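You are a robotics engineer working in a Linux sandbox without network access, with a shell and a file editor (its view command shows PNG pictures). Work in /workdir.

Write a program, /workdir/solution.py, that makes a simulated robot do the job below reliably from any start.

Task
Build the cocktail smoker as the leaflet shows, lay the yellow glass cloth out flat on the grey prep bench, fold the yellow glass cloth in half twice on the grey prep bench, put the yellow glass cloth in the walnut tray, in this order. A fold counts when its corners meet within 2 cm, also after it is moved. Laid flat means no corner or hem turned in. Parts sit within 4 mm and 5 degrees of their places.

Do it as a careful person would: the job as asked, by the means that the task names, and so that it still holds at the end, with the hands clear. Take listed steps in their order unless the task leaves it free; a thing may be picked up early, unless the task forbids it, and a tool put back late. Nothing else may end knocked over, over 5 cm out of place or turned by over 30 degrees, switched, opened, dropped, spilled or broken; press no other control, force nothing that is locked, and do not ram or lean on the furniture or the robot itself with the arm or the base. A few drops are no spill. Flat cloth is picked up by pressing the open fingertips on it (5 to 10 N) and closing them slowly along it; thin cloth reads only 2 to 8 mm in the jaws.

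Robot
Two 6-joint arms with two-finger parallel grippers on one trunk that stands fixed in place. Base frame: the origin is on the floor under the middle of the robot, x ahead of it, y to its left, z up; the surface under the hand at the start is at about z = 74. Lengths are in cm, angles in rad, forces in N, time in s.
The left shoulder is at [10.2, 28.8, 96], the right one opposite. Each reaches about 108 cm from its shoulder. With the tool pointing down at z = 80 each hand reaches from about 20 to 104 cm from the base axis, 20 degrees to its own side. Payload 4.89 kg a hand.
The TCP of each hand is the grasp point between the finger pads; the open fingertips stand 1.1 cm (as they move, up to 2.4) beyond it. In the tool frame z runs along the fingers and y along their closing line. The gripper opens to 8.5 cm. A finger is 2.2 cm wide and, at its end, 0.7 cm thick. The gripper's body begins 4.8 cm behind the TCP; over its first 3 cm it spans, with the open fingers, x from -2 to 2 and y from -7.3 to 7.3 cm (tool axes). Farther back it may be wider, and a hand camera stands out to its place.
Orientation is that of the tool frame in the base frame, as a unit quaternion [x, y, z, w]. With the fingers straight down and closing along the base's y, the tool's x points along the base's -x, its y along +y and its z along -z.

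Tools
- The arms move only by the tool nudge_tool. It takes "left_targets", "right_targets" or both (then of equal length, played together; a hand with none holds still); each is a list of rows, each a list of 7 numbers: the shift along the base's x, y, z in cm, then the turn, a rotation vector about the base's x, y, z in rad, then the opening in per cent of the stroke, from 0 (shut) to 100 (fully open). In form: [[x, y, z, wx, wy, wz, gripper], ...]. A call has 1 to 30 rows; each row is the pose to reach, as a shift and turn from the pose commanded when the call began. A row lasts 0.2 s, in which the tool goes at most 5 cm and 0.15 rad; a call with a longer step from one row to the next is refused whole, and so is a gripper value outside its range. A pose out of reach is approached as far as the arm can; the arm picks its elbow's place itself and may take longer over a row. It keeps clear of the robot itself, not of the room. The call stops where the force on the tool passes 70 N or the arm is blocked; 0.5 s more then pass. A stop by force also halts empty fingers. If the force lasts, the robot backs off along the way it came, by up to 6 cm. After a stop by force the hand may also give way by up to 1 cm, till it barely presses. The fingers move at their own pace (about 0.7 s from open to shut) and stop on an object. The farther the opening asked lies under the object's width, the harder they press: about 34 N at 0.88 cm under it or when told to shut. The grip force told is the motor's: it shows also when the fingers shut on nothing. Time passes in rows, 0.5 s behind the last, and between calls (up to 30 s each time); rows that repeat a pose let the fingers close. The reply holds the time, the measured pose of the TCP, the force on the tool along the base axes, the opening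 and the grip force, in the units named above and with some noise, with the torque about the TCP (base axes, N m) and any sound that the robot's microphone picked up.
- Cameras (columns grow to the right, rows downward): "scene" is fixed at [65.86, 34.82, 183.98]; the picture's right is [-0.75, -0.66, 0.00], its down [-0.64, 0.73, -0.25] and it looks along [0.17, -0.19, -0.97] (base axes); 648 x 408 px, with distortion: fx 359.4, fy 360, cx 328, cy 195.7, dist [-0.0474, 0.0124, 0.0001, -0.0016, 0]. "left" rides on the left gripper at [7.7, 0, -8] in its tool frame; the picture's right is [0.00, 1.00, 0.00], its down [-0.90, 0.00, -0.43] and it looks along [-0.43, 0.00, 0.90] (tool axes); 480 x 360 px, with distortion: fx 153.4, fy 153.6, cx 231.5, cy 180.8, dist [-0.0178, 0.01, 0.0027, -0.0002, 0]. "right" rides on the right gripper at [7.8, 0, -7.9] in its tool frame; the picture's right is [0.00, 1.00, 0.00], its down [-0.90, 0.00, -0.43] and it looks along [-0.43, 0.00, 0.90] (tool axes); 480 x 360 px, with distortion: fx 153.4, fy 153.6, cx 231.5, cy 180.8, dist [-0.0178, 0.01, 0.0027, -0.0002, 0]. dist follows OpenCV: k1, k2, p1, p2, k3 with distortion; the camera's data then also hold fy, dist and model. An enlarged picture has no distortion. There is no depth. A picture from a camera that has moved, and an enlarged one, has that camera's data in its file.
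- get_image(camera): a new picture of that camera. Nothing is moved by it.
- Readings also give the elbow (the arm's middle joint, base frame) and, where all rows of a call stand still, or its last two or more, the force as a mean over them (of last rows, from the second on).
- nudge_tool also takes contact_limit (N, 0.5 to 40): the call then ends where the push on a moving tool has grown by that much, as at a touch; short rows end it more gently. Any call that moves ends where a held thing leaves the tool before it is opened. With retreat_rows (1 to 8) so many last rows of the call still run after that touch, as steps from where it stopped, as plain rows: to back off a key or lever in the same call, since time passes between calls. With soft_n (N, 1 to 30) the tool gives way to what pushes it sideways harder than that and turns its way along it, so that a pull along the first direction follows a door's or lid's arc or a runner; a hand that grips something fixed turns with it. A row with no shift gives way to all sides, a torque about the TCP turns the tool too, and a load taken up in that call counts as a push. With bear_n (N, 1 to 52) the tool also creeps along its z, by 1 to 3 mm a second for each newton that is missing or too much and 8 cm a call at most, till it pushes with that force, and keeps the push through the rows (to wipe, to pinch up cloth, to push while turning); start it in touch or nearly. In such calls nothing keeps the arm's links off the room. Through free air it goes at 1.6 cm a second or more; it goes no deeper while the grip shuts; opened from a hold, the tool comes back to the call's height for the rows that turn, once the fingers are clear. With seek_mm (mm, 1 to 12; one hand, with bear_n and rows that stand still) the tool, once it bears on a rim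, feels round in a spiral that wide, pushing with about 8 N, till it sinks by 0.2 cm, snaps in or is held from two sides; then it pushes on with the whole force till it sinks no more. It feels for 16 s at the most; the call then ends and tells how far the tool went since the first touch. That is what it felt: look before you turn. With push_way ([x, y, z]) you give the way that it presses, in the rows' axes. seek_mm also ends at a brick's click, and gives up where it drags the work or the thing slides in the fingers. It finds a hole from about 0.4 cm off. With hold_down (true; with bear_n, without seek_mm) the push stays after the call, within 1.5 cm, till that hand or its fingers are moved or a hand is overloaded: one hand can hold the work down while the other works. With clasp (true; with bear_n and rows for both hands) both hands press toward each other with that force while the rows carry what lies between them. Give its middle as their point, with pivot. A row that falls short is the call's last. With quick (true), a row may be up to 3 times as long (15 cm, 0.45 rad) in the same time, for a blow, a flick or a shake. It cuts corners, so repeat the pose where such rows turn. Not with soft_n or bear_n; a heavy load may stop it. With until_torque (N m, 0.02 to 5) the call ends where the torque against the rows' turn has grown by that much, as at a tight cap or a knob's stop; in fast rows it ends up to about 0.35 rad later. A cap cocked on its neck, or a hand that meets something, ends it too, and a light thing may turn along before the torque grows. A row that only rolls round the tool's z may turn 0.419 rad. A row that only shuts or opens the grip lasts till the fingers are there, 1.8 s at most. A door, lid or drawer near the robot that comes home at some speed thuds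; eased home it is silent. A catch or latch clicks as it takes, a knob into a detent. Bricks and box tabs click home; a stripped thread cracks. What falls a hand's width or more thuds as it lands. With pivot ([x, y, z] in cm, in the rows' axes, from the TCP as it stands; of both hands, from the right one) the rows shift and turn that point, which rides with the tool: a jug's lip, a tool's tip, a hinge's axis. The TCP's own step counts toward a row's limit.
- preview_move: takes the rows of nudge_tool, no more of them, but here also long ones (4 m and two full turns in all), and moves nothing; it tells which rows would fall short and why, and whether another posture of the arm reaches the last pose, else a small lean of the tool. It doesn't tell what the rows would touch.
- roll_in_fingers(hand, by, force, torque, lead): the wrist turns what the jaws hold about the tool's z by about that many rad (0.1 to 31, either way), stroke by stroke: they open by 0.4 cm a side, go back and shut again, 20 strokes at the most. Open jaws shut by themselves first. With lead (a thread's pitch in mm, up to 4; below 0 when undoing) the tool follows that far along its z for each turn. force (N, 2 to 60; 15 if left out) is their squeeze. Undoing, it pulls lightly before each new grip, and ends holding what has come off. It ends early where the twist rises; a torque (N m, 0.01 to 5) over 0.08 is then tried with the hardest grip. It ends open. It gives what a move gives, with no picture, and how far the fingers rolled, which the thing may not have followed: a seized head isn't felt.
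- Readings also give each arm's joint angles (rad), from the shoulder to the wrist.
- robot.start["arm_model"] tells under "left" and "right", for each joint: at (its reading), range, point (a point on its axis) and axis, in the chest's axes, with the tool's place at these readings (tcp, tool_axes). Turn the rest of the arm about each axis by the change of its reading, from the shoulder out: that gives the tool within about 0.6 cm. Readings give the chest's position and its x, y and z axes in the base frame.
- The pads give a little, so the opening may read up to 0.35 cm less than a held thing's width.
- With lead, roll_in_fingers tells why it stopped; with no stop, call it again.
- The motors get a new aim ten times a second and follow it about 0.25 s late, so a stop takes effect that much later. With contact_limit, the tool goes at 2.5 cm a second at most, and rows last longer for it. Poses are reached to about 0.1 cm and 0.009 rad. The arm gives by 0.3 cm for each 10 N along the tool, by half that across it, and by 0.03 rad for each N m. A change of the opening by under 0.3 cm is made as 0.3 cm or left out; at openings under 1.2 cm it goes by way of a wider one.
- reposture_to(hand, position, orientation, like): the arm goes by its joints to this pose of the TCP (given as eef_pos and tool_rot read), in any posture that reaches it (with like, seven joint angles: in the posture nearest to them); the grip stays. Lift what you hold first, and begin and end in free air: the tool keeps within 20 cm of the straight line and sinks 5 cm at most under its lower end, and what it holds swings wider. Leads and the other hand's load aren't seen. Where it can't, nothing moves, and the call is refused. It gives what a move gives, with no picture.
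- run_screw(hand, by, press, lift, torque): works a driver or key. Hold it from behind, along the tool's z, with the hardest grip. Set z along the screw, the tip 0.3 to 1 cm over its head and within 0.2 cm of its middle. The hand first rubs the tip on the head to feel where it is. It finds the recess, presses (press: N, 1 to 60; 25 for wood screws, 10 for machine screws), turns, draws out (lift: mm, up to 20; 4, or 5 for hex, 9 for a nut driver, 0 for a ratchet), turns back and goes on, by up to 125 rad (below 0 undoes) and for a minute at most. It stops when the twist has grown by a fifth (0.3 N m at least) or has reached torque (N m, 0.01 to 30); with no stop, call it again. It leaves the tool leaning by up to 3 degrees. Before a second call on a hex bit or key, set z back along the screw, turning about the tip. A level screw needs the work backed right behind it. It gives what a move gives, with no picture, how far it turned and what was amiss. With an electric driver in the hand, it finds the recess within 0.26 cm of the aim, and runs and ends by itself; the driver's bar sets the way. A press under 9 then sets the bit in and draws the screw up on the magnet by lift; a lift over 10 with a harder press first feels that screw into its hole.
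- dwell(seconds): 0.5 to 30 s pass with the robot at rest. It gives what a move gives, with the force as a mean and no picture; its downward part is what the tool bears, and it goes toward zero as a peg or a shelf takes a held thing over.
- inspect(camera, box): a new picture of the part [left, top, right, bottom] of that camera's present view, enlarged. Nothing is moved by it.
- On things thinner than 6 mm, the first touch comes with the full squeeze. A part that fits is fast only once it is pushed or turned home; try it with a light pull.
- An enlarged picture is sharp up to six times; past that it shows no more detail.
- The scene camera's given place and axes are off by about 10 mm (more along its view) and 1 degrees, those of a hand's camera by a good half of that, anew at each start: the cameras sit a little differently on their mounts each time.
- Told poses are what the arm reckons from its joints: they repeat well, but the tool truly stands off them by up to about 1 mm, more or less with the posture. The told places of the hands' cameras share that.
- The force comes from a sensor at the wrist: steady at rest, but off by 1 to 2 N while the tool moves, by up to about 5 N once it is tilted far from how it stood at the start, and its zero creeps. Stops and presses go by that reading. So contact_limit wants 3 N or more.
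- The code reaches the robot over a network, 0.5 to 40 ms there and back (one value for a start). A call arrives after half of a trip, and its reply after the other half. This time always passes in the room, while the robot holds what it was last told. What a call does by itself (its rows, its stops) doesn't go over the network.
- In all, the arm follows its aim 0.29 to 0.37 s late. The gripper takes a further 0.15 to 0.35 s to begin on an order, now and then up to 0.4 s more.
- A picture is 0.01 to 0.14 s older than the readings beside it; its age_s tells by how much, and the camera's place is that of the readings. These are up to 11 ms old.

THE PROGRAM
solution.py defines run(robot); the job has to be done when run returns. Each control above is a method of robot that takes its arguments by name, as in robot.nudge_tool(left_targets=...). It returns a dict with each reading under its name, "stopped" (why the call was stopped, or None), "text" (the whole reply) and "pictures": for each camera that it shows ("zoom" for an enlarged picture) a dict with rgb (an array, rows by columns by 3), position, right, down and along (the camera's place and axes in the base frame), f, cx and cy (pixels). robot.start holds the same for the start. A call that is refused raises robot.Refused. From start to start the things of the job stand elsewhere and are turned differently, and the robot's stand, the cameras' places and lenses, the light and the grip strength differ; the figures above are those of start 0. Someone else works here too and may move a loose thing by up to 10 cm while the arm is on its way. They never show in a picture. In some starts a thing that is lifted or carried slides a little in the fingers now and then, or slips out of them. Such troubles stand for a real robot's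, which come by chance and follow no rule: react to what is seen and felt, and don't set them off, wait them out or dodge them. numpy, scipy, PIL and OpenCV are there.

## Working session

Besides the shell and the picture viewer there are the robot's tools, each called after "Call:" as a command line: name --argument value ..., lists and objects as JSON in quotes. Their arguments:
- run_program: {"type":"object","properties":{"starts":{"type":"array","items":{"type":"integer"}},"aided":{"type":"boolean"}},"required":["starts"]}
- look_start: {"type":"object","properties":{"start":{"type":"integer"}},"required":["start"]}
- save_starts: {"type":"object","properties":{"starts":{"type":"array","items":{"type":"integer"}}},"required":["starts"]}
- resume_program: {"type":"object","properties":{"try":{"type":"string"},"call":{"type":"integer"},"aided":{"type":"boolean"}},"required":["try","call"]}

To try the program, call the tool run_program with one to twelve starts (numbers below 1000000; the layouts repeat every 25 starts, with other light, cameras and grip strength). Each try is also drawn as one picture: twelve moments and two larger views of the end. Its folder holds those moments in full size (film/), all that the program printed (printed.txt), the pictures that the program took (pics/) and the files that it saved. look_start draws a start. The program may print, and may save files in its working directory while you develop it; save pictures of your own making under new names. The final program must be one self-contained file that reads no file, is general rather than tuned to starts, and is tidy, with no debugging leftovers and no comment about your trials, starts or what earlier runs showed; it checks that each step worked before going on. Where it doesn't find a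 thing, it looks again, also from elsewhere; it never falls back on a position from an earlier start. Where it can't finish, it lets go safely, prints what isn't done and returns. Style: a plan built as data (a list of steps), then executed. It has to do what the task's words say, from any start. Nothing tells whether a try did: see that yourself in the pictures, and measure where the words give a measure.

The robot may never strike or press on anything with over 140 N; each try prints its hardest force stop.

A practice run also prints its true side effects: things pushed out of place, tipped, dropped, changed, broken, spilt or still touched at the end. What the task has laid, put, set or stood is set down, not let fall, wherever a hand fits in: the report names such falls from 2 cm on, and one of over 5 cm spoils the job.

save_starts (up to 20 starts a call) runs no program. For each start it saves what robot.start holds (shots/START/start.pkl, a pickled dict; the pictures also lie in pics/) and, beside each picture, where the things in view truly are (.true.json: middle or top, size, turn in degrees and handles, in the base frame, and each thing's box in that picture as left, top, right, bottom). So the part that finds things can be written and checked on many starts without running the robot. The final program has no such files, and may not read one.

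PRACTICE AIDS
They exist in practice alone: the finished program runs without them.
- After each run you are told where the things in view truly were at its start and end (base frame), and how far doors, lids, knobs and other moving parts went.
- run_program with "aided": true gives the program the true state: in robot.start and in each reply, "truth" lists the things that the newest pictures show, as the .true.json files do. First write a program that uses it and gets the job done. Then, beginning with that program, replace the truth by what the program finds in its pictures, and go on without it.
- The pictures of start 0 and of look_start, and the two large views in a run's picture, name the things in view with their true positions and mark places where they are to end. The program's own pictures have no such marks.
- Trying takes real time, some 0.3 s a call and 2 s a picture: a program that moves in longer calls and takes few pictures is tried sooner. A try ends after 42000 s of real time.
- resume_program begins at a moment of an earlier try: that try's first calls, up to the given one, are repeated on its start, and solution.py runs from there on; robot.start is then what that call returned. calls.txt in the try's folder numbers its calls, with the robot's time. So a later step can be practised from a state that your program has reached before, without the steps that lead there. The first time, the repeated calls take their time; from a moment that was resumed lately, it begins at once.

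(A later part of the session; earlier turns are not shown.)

```bash
cd /workdir && sed -n 1010,1630p solution.py
```

```text
    def __init__(self, picture, z=BENCH + 0.2):
        self.grid = np.dstack([*np.meshgrid(self.X, self.Y, indexing="ij"), np.full((len(self.X), len(self.Y)), z)])
        self.seen = picture.shows(self.grid)
        self.light, self.red, self.yellow = np.moveaxis(sample(picture.shades, picture.pixels(self.grid)), 2, 0)
        self.dye = self.yellow - 1.3 * self.red
        self.dye -= np.percentile(self.dye[self.seen], 45)
        self.cloth = (self.dye > 0.2) & self.seen

    def values(self, shade, points):
        return sample(shade, (points[..., [1, 0]] - vec(self.Y[0], self.X[0])) / self.CELL)

    @cached_property
    def corners(self):
        """The outline's bends, those first that look most like a hemmed corner which lies flat and free."""
        corners, steps = [], np.arange(0.5, 3.6, self.CELL)
        for point, sides, crooked in self.outline.bends() if self.outline else ():
            patch = point + steps[:, None, None] * sides[0] + steps[:, None] * sides[1]
            faded = np.median(self.dye[self.cloth]) - self.values(self.dye, patch).min()
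            flaws = (abs(angle_between(*sides) - np.pi / 2) / 0.45, crooked / 0.06,
                     self.values(self.light, patch).std() / 0.03, faded / 0.25)
            corners.append(Corner(point, bearing(sum(sides)), sum(flaws)))
        return sorted(corners, key=lambda corner: corner.flaw)

    @cached_property
    def outline(self):
        """The outline of the largest yellow patch, if there is one of some size."""
        contours = cv2.findContours(self.cloth.astype(np.uint8), cv2.RETR_EXTERNAL, cv2.CHAIN_APPROX_NONE)[0]
        columns, rows = max(contours, key=cv2.contourArea, default=np.zeros((1, 1, 2), int))[:, 0].T
        outline = Outline.through(np.column_stack([self.X[rows], self.Y[columns], np.full(len(rows), BENCH)]))
        return outline if len(rows) > 200 and outline.area > 60 else None

    def far_end(self, guess, width):
        """The middle of the far end of a piece so wide, and the piece's bearing, if that end lies near a guess."""
        rim = self.outline.rim - guess if self.outline else np.zeros((0, 3))
        course = unit(np.roll(rim, -5, 0) - np.roll(rim, 5, 0))
        end = rim[(np.abs(rim[:, 1]) < 0.3 * width) & (np.abs(rim[:, 0]) < 5) & (course[:, 1] > 0.92)]
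        if len(end) * Outline.SPACING < 0.35 * width:
            return None
        slope, x = np.polyfit(end[:, 1], end[:, 0], 1)
        side = rim[(np.abs(rim[:, 1] - width / 2) < 4) & (np.abs(rim[:, 0] - x + 4.5) < 2.5) & (course[:, 0] < -0.9)]
        if len(side) * Outline.SPACING < 3:
            return None
        y = np.median(side[:, 1] + slope * (side[:, 0] - x)) - width / 2
        return guess + vec(x + slope * y, y, 0), -slope

    def free_strip(self, y):
        """The bench's near edge, and the span of y round that one in which nothing but the cloth lies."""
        red, yellow = (shade - np.median(shade[self.seen & ~self.cloth]) for shade in (self.red, self.yellow))
        wooden = (red > 0.07) & (yellow < 2.5 * red) & self.seen
        taken = ndimage.binary_opening(wooden & ~ndimage.binary_dilation(self.cloth, iterations=12), iterations=2)
        band = np.abs(self.Y - y) < 12
        floor = taken[:, band].sum(1) > 0.5 * self.seen[:, band].sum(1)
        edge = self.X[floor & (self.X < 70)].max(initial=55)
        blocked = self.Y[taken[(self.X > edge + 3) & (self.X < edge + CLOTH[0] + 3)].sum(0) > 6]
        return edge, blocked[blocked < y].max(initial=y - 25), blocked[blocked > y].min(initial=y + 25)

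    def tray(self, edge):
        """The tray's box, if a walnut patch of its size shows beyond the bench's near edge; the cloth may hide some."""
        step, on_bench = 2, self.seen & (self.X > edge + 0.5)[:, None]
        bare = on_bench & ~self.cloth & (self.light > np.percentile(self.light[on_bench & ~self.cloth], 65))
        red, yellow = (shade - np.median(shade[bare]) for shade in (self.red, self.yellow))
        walnut = (red > 0.09) & (red < 0.55) & (yellow > 0) & (yellow < red + 0.1)
        walnut = np.where(ndimage.binary_dilation(self.cloth, iterations=3), 0.7, walnut) * on_bench
        walnut = walnut[::step, ::step].astype(np.float32)
        offsets = np.dstack([*np.mgrid[-80:81, -80:81], np.zeros((161, 161))]) * step * self.CELL
        fits = []
        for angle in np.radians(np.arange(-90, 90, 3)):
            outside = Box(0, angle, TRAY).excess(offsets)
            on, off = np.clip(-outside, 0, 1), np.clip(outside, 0, 1) * (outside < 2.5)
            response = cv2.filter2D(walnut, -1, on / on.sum() - off / off.sum(), borderType=cv2.BORDER_CONSTANT)
            fits.append((response.max(), angle, self.grid[::step, ::step].reshape(-1, 3)[response.argmax()]))
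        likeness, angle, middle = max(fits, key=lambda entry: entry[0])
        return Box(at_height(middle, BENCH), angle, TRAY) if likeness > 0.55 else None


# ---------------------------------------------------------------- handling the cloth

TIP = finger_length(0.5)
SIDE = {LEFT: 1, RIGHT: -1}
PARKED = {LEFT: Aim(vec(62, 42, 104)), RIGHT: Aim(vec(58, -36, 104))}
HEAP_PINCH, FLAT_PINCH, PINCH_INSET = 3.8, 4.4, 1.1
FACE_OPENING, FACE_PITCH, FACE_INSET, DROOP = 6.6, 1.1, 2.2, 3.4
HEM_OVERHANG, CORNER_OVERHANG, EDGE_GAP = 2.7, 3.7, 0.5
PACKET = CLOTH / 2
# Ways of a held corner, from the middle of the cloth's place; on the high one the cloth hangs free first
LOW_TRAIL = ((-7, -19, 31), (0, -30, 16))
HIGH_TRAIL = ((-3, -2, 40), (-3, 8, 50), (-3, 4, 40), (-3, -6, 22), (-3, -25, 13))
# How far behind its end, and how high, the held hem goes while the flat cloth is laid down
LAYING_WAY = ((30, 33.3), (28.8, 24.5), (23.8, 20.3), (15, 13.3), (6.3, 5.8), (0, 0.8))
# How far beyond the bench's edge, how high and how rolled the hands go while they draw the cloth over that edge
DRAWING_WAY = ((3, 41, 0.2), (-6, 41, 0), (-6, 6, 0), (4, 3, -0.3), (24, 1.7, -0.45))
# How far beyond the crease and how high, as shares of the flap's length, and how rolled the hands go in a fold;
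# the crease of a single layer rolls into place from a slack flap, the stiffer one of two layers needs a taut flap
LIFTING_WAY = ((-0.48, 0.95, 0.45), (-0.33, 0.95, 0))
SLACK_ARC = ((0.5, 0.56, -0.3),)
TAUT_ARC = ((0.5, 0.78, -0.2), (0.83, 0.47, -0.4))
# How far inside a loose corner, and how high, the fingertips go that pat it down
PATTING_WAY = ((4, 3.3), (4, 1.3), (1, 1.3), (1, -0.2), (1, 4))


class Rumpled(Trouble):
    """The cloth has slipped from a hand or lost its shape."""

    def __init__(self):
        super().__init__("the cloth slipped or lost its shape")


def touching(hand, tip, yaw, lean=(0.0, 0.0, 0.0), level_jaws=False):
    """The aim that has the shut fingertips at tip."""
    aim = Aim(tip, yaw, lean)
    return within_reach(hand, aim.moved(-TIP * aim.axes[:, 2]), TIP, 1.2, level_jaws)


def pitched(hand, tip, toward, pitch):
    """The aim for a grip on the cloth's faces, with the fingers pitched toward a bearing."""
    return touching(hand, tip, toward - SIDE[hand] * np.pi / 2, -pitch * heading(toward + np.pi / 2))


def reaches(hand, tip, yaw=0.0, level_jaws=False):
    try:
        return norm(touching(hand, tip, yaw, level_jaws=level_jaws).lean) <= 0.7
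    except Trouble:
        return False


@dataclass(frozen=True)
class Bar:
    """The line between the fingertips of both hands, with its bearing from the right hand to the left. The left and
    the right hand are each twisted against that bearing, splayed with the wrist outward and rolled with it ahead."""
    middle: np.ndarray
    bearing: float
    length: float
    twist: np.ndarray
    splay: np.ndarray
    roll: np.ndarray

    @property
    def ahead(self):
        return heading(self.bearing + np.pi / 2)

    def tip(self, hand):
        return self.middle + SIDE[hand] * self.length / 2 * heading(self.bearing)

    def aims(self):
        aims = {}
        for hand, twist, splay, roll in zip(HANDS, self.twist, self.splay, self.roll):
            upright = Aim(self.tip(hand), self.bearing + twist)
            axes = turn(-roll * heading(self.bearing)) @ turn(SIDE[hand] * splay * self.ahead) @ upright.axes
            aim = Aim.of(upright.tcp, axes, upright.yaw)
            aims[hand] = touching(hand, aim.tcp, aim.yaw, aim.lean)
        return aims

    def moved(self, shift):
        return replace(self, middle=self.middle + shift)

    def at(self, middle, roll):
        return replace(self, middle=middle, roll=np.full(2, roll))

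    def drawn_in(self):
        """The bar, brought as much nearer to the robot as the hands need."""
        for shift in np.arange(0, 20, 0.5):
            bar = self.moved(vec(-shift, 0, 0))
            if all(reaches(hand, bar.tip(hand)) for hand in HANDS):
                break
        return bar

    def toward(self, other, steps):
        """The bars on the way to another."""
        return [replace(other, **{key: (1 - share) * getattr(self, key) + share * getattr(other, key)
                                  for key in ("middle", "bearing", "length", "splay", "roll")})
                for share in np.arange(1, steps + 1) / steps]


@dataclass(frozen=True)
class Fold:
    """A fold across a piece so long and wide. Before it, fingertips that far ahead of the piece's middle
    spin the piece by an angle and draw it to the bench's edge. The hands that take it there are splayed so, go
    through an arc and let go off the mark by an allowance (ahead, to the left, turn) for the flap's fall.
    Where the piece's left side is a crease, it is the crease that gives when the hands part."""
    size: np.ndarray
    lead: float
    spin: float
    splay: np.ndarray
    arc: tuple
    allowance: np.ndarray
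    creased: bool


FIRST_FOLD = Fold(CLOTH, 14, 0, vec(-0.1, 0.1), SLACK_ARC, vec(-0.6, -0.3, 0.012), False)
SECOND_FOLD = Fold(vec(CLOTH[1], CLOTH[0] / 2), 0, -np.pi / 2, vec(0.1, 0.15), TAUT_ARC, vec(-0.3, -0.2, 0), True)


class Cloth:
    """Lays the cloth flat, folds it and puts it away."""

    def __init__(self, arms, smoker):
        self.arms, self.smoker = arms, smoker
        self.edge = self.room = self.stack = self.place = self.lane = self.view = None

    # Seeing

    def park(self, hand):
        self.arms.grip[hand] = STROKE
        self.arms.travel(hand, PARKED[hand])

    def view_from(self, hand, x, y, z=BENCH + 0.2):
        """The map of a level that the hand's camera gives from high above a place."""
        self.arms.grip[hand] = STROKE
        self.arms.travel(hand, within_reach(hand, Aim(vec(x, y, BENCH + 30))))
        return TopView(self.arms.zoom(hand, (70, 0, 400, 250)).mounted(self.arms.mount[hand]), z)

    def look(self, x=78):
        """The cloth's outline, seen from above where it was last and else from elsewhere."""
        self.park(RIGHT)
        last = self.view.outline.box.middle[1] if self.view else 8
        for place in ((x, np.clip(last, 2, 30)), (78, -5), (78, 25), (78, 45)):
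            view = self.view_from(LEFT, *place)
            if view.outline:
                self.view = view
                return view.outline
        raise Trouble("the cloth wasn't found")

    def choose_place(self):
        """Finds where there is room for the flat cloth, between the tray and the smoker."""
        y, stack = self.look().box.middle[1], self.smoker.poses[RING].foot
        self.edge, low, high = TopView(self.arms.overview(LEFT)).free_strip(y)
        self.stack, self.room = stack, vec(low, min(high, stack[1] - SLATE_RADIUS) if stack[1] > y else high)
        self.place = Box(vec(self.edge + CLOTH[0] / 2 + 2.5, self.free_y(10, CLOTH[1] / 2 + 3.5), BENCH), 0, CLOTH)
        self.lane = self.free_y(min(5, stack[1] - 31), CLOTH[1] / 2 + 2)

    def free_y(self, wish, margin):
        """The y nearest to a wish that keeps a margin to the things on both sides, as far as there is room."""
        spare = max(0, np.ptp(self.room) / 2 - margin)
        return np.clip(wish, self.room.mean() - spare, self.room.mean() + spare)

    def find_tray(self):
        for place in ((76, -28), (82, -10), (78, -48)):
            tray = self.view_from(RIGHT, *place, TRAY_SEEN_AT).tray(self.edge)
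            if tray:
                return tray
        raise Trouble("the tray wasn't found")

    # Gripping and dragging

    def come_down(self, hand, aim, opening):
        """Brings the fingertips just above an aim on the bench; where they meet something higher, they rise again."""
        self.arms.grip[hand] = opening
        above = within_reach(hand, aim.moved(4.5 * UP), TIP, spare=0.3)
        self.arms.travel(hand, above)
        if self.arms.feel(hand, aim, 0.5, 6) > 1.2:
            self.arms.move(hand, above)
            raise Rumpled

    def holds(self, hand):
        return self.arms.grip[hand] == 0 and 0.1 < self.arms.opening[hand] < 1.6

    def carry(self, way, pace=2.0, **options):
        """Moves the hands, which hold the cloth, through bars or {hand: aim}."""
        way = [goal.aims() if isinstance(goal, Bar) else goal for goal in way]
        stopped = self.arms.follow(way, pace=pace, **options)
        if (stopped and "contact_limit" not in options) or not all(self.holds(hand) for hand in way[0]):
            raise Rumpled

    def stretch(self, bar, pace, force):
        """Parts the hands toward a longer bar till the hem between them is taut; gives the length that they reach."""
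        self.carry([bar], pace=pace, contact_limit=force)
        return norm(self.arms.aim[LEFT].point(TIP * UP) - self.arms.aim[RIGHT].point(TIP * UP))

    def let_go(self, shifts, opening):
        """Opens the jaws, draws each hand off the cloth by its shift and raises it."""
        arms = self.arms
        arms.play({hand: [(arms.aim[hand], opening)] * 4 for hand in shifts})
        arms.follow([{hand: within_reach(hand, arms.aim[hand].moved(shift + height * UP), TIP, 0.3)
                      for hand, shift in shifts.items()} for height in (1.5, 8)], pace=1.5)
        for hand in sorted(shifts, reverse=True):
            arms.move(hand, within_reach(hand, arms.aim[hand].raised_to(CLEAR_HEIGHT), TIP, 0.3))

    def put_down(self):
        """Clears the empty hands away and trails what is still held out on the bench."""
        arms = self.arms
        holder = next((hand for hand in HANDS if self.holds(hand)), None)
        for hand in HANDS:
            if hand != holder:
                if arms.grip[hand] < STROKE - 0.5:
                    self.let_go({hand: -3 * arms.aim[hand].axes[:, 2]}, max(3, arms.opening[hand]))
                self.park(hand)
        if holder:
            way = [touching(holder, self.place.middle + shift, 0) for shift in ((2, 0, 41), (6, 0, 25), (-12, 0, 1))]
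            arms.move(holder, within_reach(holder, arms.aim[holder].raised_to(BENCH + 30), TIP, 0.3), *way, pace=3)
            self.let_go({holder: np.zeros(3)}, 3)
            self.park(holder)

    def drag(self, hand, aim, opening, way, force):
        """Sets the fingertips on the cloth at an aim and drags it through a way of (shift, spin)."""
< truncated lines 296-333 >
...ench; gives the whole outline."""
        for _ in range(4):
            if self.overhang() < -0.2:
                break
            box = self.view.outline.box
            self.shove(box, box.middle + vec(5, 0, 0), 0, 0)
            self.look()
        return self.view.outline

    def bring_to_edge(self, size, turned, overhang, y, spin, lead=0):
        """Shoves the piece, which has to be spun by about that angle, till it lies so turned and juts over the edge.
        Gives the box that it would fill if it didn't droop."""
        for _ in range(4):
            box = self.draw_in().box
            spin += wrap(turned - box.bearing - spin, np.pi)
            x = self.edge - overhang + Box(0, turned, box.size).corners[:, 0].max()
            self.shove(box, vec(x, y, BENCH), spin, lead)
            seen, spin = self.inspect_piece(size, size[0] / 6), 0
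            if self.overhang() > 1.2 and abs(seen.bearing - turned) * size[1] < 1.1 and abs(seen.middle[1] - y) < 2.5:
                return Box(seen.middle + (seen.size[0] - box.size[0]) / 2 * seen.axes[0], seen.bearing, box.size)
        raise Rumpled

    def take_by_faces(self, aims, overhang):
        """Takes what juts over the bench's edge: the lower finger rises under it, then stays while the jaws shut.
        Where a hand gets nothing, both withdraw. Tells whether the cloth is held."""
        arms = self.arms

        def opened(opening, back=0.0, height=0.0):
            return {hand: aim.moved(opening / 2 * aim.axes[:, 1] * np.sign(aim.axes[2, 1]) + vec(-back, 0, height)
                                    + (TIP - finger_length(opening)) * aim.axes[:, 2]) for hand, aim in aims.items()}

        outside = [opened(FACE_OPENING, overhang + 1.5, height) for height in (7, -DROOP)]
        for hand, aim in outside[0].items():
            arms.grip[hand] = FACE_OPENING
            arms.travel(hand, replace(aim.moved(14 * UP), lean=0.3 * aim.lean))
        arms.follow(outside, pace=3)
        if arms.follow([opened(FACE_OPENING, 0, -DROOP), opened(FACE_OPENING)], pace=0.5, contact_limit=8):
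            self.edge -= 0.3
        else:
            openings = [*np.arange(FACE_OPENING, 1.1, -0.6), 0, 0, 0, 0]
            arms.play({hand: [(opened(opening)[hand], opening) for opening in openings] for hand in aims})
            if all(self.holds(hand) for hand in aims):
                return True
            arms.jaws(2, *aims)
        arms.follow([{hand: arms.aim[hand].moved(vec(-overhang - 1.5, 0, height)) for hand in aims}
                     for height in (0, 10)])
        return False

    # Laying flat

    def take_corner(self, hand, corners, opening):
        """Pinches the first corner within reach, along the hem that leads from it to the other hand.
        Tells whether it is held."""
        arms = self.arms
        for corner in corners:
            hem, yaw = corner.inward - SIDE[hand] * np.pi / 4, wrap(corner.inward + SIDE[hand] * np.pi / 4)
            tip = at_height(corner.point + (opening / 2 + 0.2) * heading(hem) + PINCH_INSET * heading(yaw), BENCH)
            yaw = yaw if abs(yaw) < 2.3 else wrap(yaw, np.pi)
            if reaches(hand, tip, yaw, level_jaws=True):
                break
        else:
            return False
        shy = 0.5 * (norm(level(self.stack - tip)) < 19) * np.sign(heading(yaw) @ (tip - self.stack))
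        aim = touching(hand, tip, yaw, shy * heading(yaw + np.pi / 2), level_jaws=True)
        self.come_down(hand, aim.moved((0.2 + 1.1 * np.sin(norm(aim.lean))) * UP), opening)
        openings = [opening, *np.arange(opening, 1.25, -1.1), 1.2, 0]
        arms.press({hand: [arms.aim[hand]] * len(openings)}, 7, openings)
        arms.move(hand, aim.moved(3 * UP), pace=2, rest=2)
        return self.holds(hand)

    def take_two_corners(self):
        """Takes one corner, trails the cloth from it and takes with the other hand a corner whose hem leads there."""
        arms, middle = self.arms, self.place.middle

        def doubt(corner):
            line = arms.aim[RIGHT].tcp - corner.point
            astray = abs(abs(wrap(corner.inward - bearing(line))) - np.pi / 4)
            return corner.flaw + 4 * max(0, astray - 0.35) + 0.2 * max(0, 27 - norm(line))

        self.park(LEFT)
        if not self.take_corner(RIGHT, self.view.corners, HEAP_PINCH):
            raise Rumpled
        for trail, yaw, most_doubt in ((LOW_TRAIL, 0, 1.7), (HIGH_TRAIL, 0, 2.2), (HIGH_TRAIL, -1.5, np.inf)):
            self.park(LEFT)
            way = [touching(RIGHT, middle + shift, yaw, vec(0.3, 0, 0)) for shift in trail]
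            self.carry([{RIGHT: aim} for aim in (arms.aim[RIGHT].moved(5 * UP), *way)], pace=3)
            view = self.view_from(LEFT, middle[0] - 4, middle[1] + 2)
            least_y = max(way[-1].tcp[1] + 15, self.room[0] + 1)
            corners = [corner for corner in view.corners if corner.point[1] > least_y and doubt(corner) < most_doubt]
            if self.take_corner(LEFT, sorted(corners, key=doubt), FLAT_PINCH):
                return
        raise Rumpled

    def spread(self):
        """Takes two corners, stretches the hem between them and lays the cloth down from it."""
        arms = self.arms
        self.take_two_corners()
        bar = Bar(vec(self.edge + 15, self.place.middle[1] - 6, BENCH + 30), np.pi / 2, 17,
                  np.full(2, -np.pi / 2), vec(0.3, 0.3), vec(0, 0))
        self.carry([bar], pace=3)
        bar = replace(bar, length=self.stretch(replace(bar, length=CLOTH[0] - 4), 0.32, 3.5) - 1)
        hem = self.place.middle + vec(0, CLOTH[1] / 2 - 1.5, 0)
        end = Bar(hem, 0, bar.length + 0.5, bar.twist, vec(0, 0), vec(0, -0.55))
        way = [end.moved(vec(0, -behind, height)).drawn_in() for behind, height in LAYING_WAY]
        self.carry([bar, *bar.toward(replace(way[0], length=bar.length), 10)], pace=2.5)
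        self.carry(way[1:], pace=1.5)
        # Opening while they bear down and part, the jaws draw their pleats out
        openings = vec(0, 0, 1.2, 2.3, 3.4, 4.5, 5.4)
        arms.press({hand: [arms.aim[hand].moved(vec(0.37 * SIDE[hand] * opening, 0, 0)) for opening in openings]
                    for hand in HANDS}, 4, openings)
        self.let_go({hand: -3 * arms.aim[hand].axes[:, 2] for hand in HANDS}, openings[-1])

    def draw_over_edge(self, bar):
        """Hangs the cloth by a short hem before the bench and draws it up over the edge, which strokes it flat."""
        y = self.lane
        way = [bar.at(vec(self.edge + ahead, y, BENCH + height), roll) for ahead, height, roll in DRAWING_WAY]
        self.carry([bar.at(vec(self.edge + 5, y, BENCH + 20), 0.5), *way], pace=3)
        self.let_go({hand: vec(1, 0, 0) for hand in HANDS}, 2.5)
        length, rest = finger_length(STROKE), vec(15, 0, 0)
        end = within_reach(LEFT, Aim(vec(self.edge + 35, y, BENCH + length)), length, 0.3, level_jaws=True)
        self.drag(LEFT, end.moved(-rest), STROKE, [(rest, 0)], 4)

    def turn_over(self):
        self.draw_over_edge(self.take_near_end(FIRST_FOLD)[1])
        self.look()
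        return self.draw_in()

    def lay_flat(self):
        """Spreads the cloth and turns it over twice, till it is a whole rectangle."""
        for _ in range(10):
            try:
                self.look()
                if self.draw_in().area < 0.8 * CLOTH.prod():
                    self.spread()
                    continue
                self.turn_over()
                outline = self.turn_over()
                if outline.misfit < 1 and outline.area > 0.98 * CLOTH.prod():
                    return
            except (Rumpled, OutOfReach):
                self.put_down()
        raise Trouble("the cloth doesn't lie flat")

    # Folding

    def take_near_end(self, fold):
        """Brings the piece's near end over the edge and takes it at both sides; gives its box and the hands' bar."""
        for spin in (fold.spin, 0, 0):
            box = self.bring_to_edge(fold.size, 0, HEM_OVERHANG, self.lane, spin, fold.lead)
            bar = Bar(vec(self.edge - EDGE_GAP, box.corners[1:3, 1].mean(), BENCH + 0.1), np.pi / 2,
                      box.size[1] - 2 * FACE_INSET, vec(-np.pi, 0), fold.splay, np.full(2, FACE_PITCH))
            if self.take_by_faces(bar.aims(), HEM_OVERHANG):
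                self.carry([bar.at(bar.middle + 2.5 * UP, 1.0)])
                return box, bar
            self.look(self.edge + 10)
        raise Rumpled

    def pat(self, box, corner):
        """Brushes a loose corner of the piece outward, in case it curls back, and presses it down."""
        arms, inward = self.arms, unit(np.sign((box.middle - corner) @ box.axes.T) @ box.axes)
        way = [touching(LEFT, corner + inset * inward + height * UP, wrap(bearing(inward), np.pi))
               for inset, height in PATTING_WAY]
        arms.grip[LEFT] = 0
        arms.travel(LEFT, way[0])
        arms.move(LEFT, *way[1:-1], pace=0.4, rest=0, contact_limit=3.5)
        arms.move(LEFT, way[-1], pace=1.5)

    def fold(self, fold):
        """Lifts the near end, which draws the far one within reach, and turns it over onto that."""
        box, bar = self.take_near_end(fold)
        half = fold.size[0] / 2
        depth = bar.middle[0] - box.corners[1:3, 0].mean()
        flap = half - depth
        crease = vec(self.edge + 23.4 - half, bar.middle[1], BENCH)
        way = [bar.at(crease + flap * vec(ahead, 0, height), roll) for ahead, height, roll in LIFTING_WAY]
        self.carry(way, pace=1.8)
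        length = self.stretch(replace(way[-1], length=bar.length + 2.4), 0.12, 3) - 0.1
        guess = crease + vec(half, 0, 0)
        far = TopView(self.arms.close_up(LEFT, guess, 20)).far_end(guess, fold.size[1])
        if not far:
            raise Rumpled
        onward, give = heading(far[1]), fold.creased * (length + 2 * FACE_INSET - fold.size[1])
        crease = far[0] - half * onward + level(fold.allowance) + vec(0, give / 2, 0)
        bar = replace(bar, bearing=bar.bearing + far[1] + box.bearing + fold.allowance[2], length=length)
        way = [bar.at(crease + flap * (ahead * onward + height * UP), roll) for ahead, height, roll in fold.arc]
        self.carry([*way, bar.at(crease + flap * onward + 1.7 * UP, -0.45)], pace=1.5)
        self.let_go({hand: onward for hand in HANDS}, 2.5)
        size = vec(fold.size[1], half)
        box = self.inspect_piece(size, 1.8)
        for side in (-1,) if fold.creased else (-1, 1):
            self.pat(box, box.corners[np.argmax(box.corners @ vec(1, side, 0))])
        self.inspect_piece(size, 1.8)

    # Putting away

    def take_open_corner(self):
        """Turns the packet's four loose corners over the edge and takes them; gives the tips' place."""
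        slant = bearing(PACKET)
        for spin in (-np.pi / 2 - slant, 0, 0):
            box = self.bring_to_edge(PACKET, -slant, CORNER_OVERHANG, self.free_y(0, 14), spin)
            tip = vec(self.edge - EDGE_GAP, min(box.corners, key=lambda corner: corner[0])[1], BENCH + 0.1)
            self.park(LEFT)
            if self.take_by_faces({RIGHT: pitched(RIGHT, tip, 0, FACE_PITCH)}, CORNER_OVERHANG):
                return tip
            self.look(self.edge + 10)
        raise Rumpled

    def put_away(self):
        """Lifts the packet by its loose corners and trails it along its diagonal into the tray."""
        arms, hang = self.arms, norm(PACKET) - CORNER_OVERHANG
        tray = self.find_tray()
        tip = self.take_open_corner()
        self.carry([{RIGHT: pitched(RIGHT, tip + vec(ahead, 0, height), 0, pitch)}
                    for ahead, height, pitch in ((0, 3, 1), (5, 12, 0.5), (12, hang + 7, 0))])
        self.carry([{RIGHT: pitched(RIGHT, tray.middle + vec(6, -6, hang + 7), 0, 0)}], pace=2.5)
        tray = TopView(arms.plain(RIGHT), TRAY_SEEN_AT).tray(self.edge) or tray
        toward = tray.bearing + bearing(PACKET)
        end = tray.middle + (norm(PACKET) / 2 - hang) * heading(toward) + 0.6 * UP
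        way = ((hang + 7, hang + 6, 0), (hang + 7, hang + 2.5, 0), (hang - 2, hang - 2, 0),
               (hang / 2 - 1, hang / 2 - 0.5, 0.3), (0, 1.5, 0.55))
        self.carry([{RIGHT: pitched(RIGHT, end + behind * heading(toward) + height * UP, toward, pitch)}
                    for behind, height, pitch in way], pace=1.5)
        self.let_go({RIGHT: -heading(toward)}, 2.5)
        outline = self.view_from(RIGHT, *tray.middle[:2], BENCH + 1).outline
        if not outline or tray.excess(outline.rim).max() > 0 or np.abs(outline.box.size - PACKET - 0.5).max() > 2:
            raise Rumpled


# ---------------------------------------------------------------- the plan

@dataclass(frozen=True)
class Step:
    """A step of the job. Where the cloth gets rumpled in it, the job goes on from the step named by back_to."""
    name: str
    action: Callable
    arguments: tuple = ()
    back_to: str = ""


def make_plan(smoker, cloth):
    flat = "lay the cloth out flat"
    glass, top, cup, lid = FITTINGS
    return [
        Step("take the right hand out of the way", cloth.park, (RIGHT,)),
        Step("find the smoker's parts", smoker.survey),
        Step("stand the glass in the slate's ring", smoker.add, (glass,)),
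        Step("set the oak top on the glass", smoker.add, (top,)),
        Step("put the burner cup in the oak top", smoker.add, (cup,)),
        Step("put the lid on the burner cup", smoker.add, (lid,)),
        Step("find room for the cloth", cloth.choose_place),
        Step(flat, cloth.lay_flat),
        Step("fold the cloth in half", cloth.fold, (FIRST_FOLD,), back_to=flat),
        Step("fold the cloth in half again", cloth.fold, (SECOND_FOLD,), back_to=flat),
        Step("put the cloth in the tray", cloth.put_away, back_to=flat),
    ]


def run(robot):
    arms = Arms(robot)
    smoker = Smoker(arms)
    cloth = Cloth(arms, smoker)
    plan = make_plan(smoker, cloth)
    names = [step.name for step in plan]
    done, fresh_starts = 0, 3
    while done < len(plan):
        step = plan[done]
        try:
            step.action(*step.arguments)
            done += 1
        except (Trouble, robot.Refused) as trouble:
            print(f"Couldn't {step.name}: {trouble}.")
            can_go_back = isinstance(trouble, (Rumpled, OutOfReach)) and step.back_to and fresh_starts
            if not (free_hands(robot, smoker, cloth) and can_go_back):
                print("Not done:", "; ".join(names[done:]))
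                return
            done, fresh_starts = names.index(step.back_to), fresh_starts - 1
    free_hands(robot, smoker, cloth)
    print("The job is done.")


def free_hands(robot, smoker, cloth):
    """Sets down what is held and takes both hands clear; tells whether that worked."""
    try:
        smoker.put_back()
        cloth.put_down()
        return True
    except (Trouble, robot.Refused) as trouble:
        print(f"Couldn't clear the hands: {trouble}.")
        return False
```

```bash
cd /workdir && cat > dev/strip.py <<'E'
import sys,glob,os,cv2,numpy as np
# usage: strip.py out  dir:first:last[,..] ...   (indices among the zoom pictures)
out=sys.argv[1]; W,H,N=200,170,8
rows=[]
for spec in sys.argv[2:]:
    d,rs=spec.split(':',1)
    fs=sorted(glob.glob(f'runs/{d}/pics/*_zoom.png'))
    sel=[]
    for r in rs.split(','):
        a,b=r.split('-'); sel+=fs[int(a):int(b)+1]
    t=[]
    for f in sel:
        im=cv2.imread(f); s=min(W/im.shape[1],H/im.shape[0]); im=cv2.resize(im,None,fx=s,fy=s,interpolation=cv2.INTER_AREA)[:H,:W]
        c=np.zeros((H,W,3),np.uint8); c[:im.shape[0],:im.shape[1]]=im
        cv2.putText(c,d[-4:]+' '+os.path.basename(f)[:3],(2,14),0,0.5,(0,255,0),1); t.append(c)
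    while len(t)%N: t.append(np.zeros((H,W,3),np.uint8))
    rows+=[np.hstack(t[i:i+N]) for i in range(0,len(t),N)]
cv2.imwrite(out,np.vstack(rows))
E
python3 dev/strip.py /tmp/a.png 091_start3003:17-21,34-36 091_start3003:46-53 091_start3006:31-35,48-50 091_start3008:24-28,41-43 091_start3009:24-29,42-51 091_start3011:31-35,48-50; python3 dev/strip.py /tmp/b.png 091_start3001:53-90
```

```text
(no output)
```

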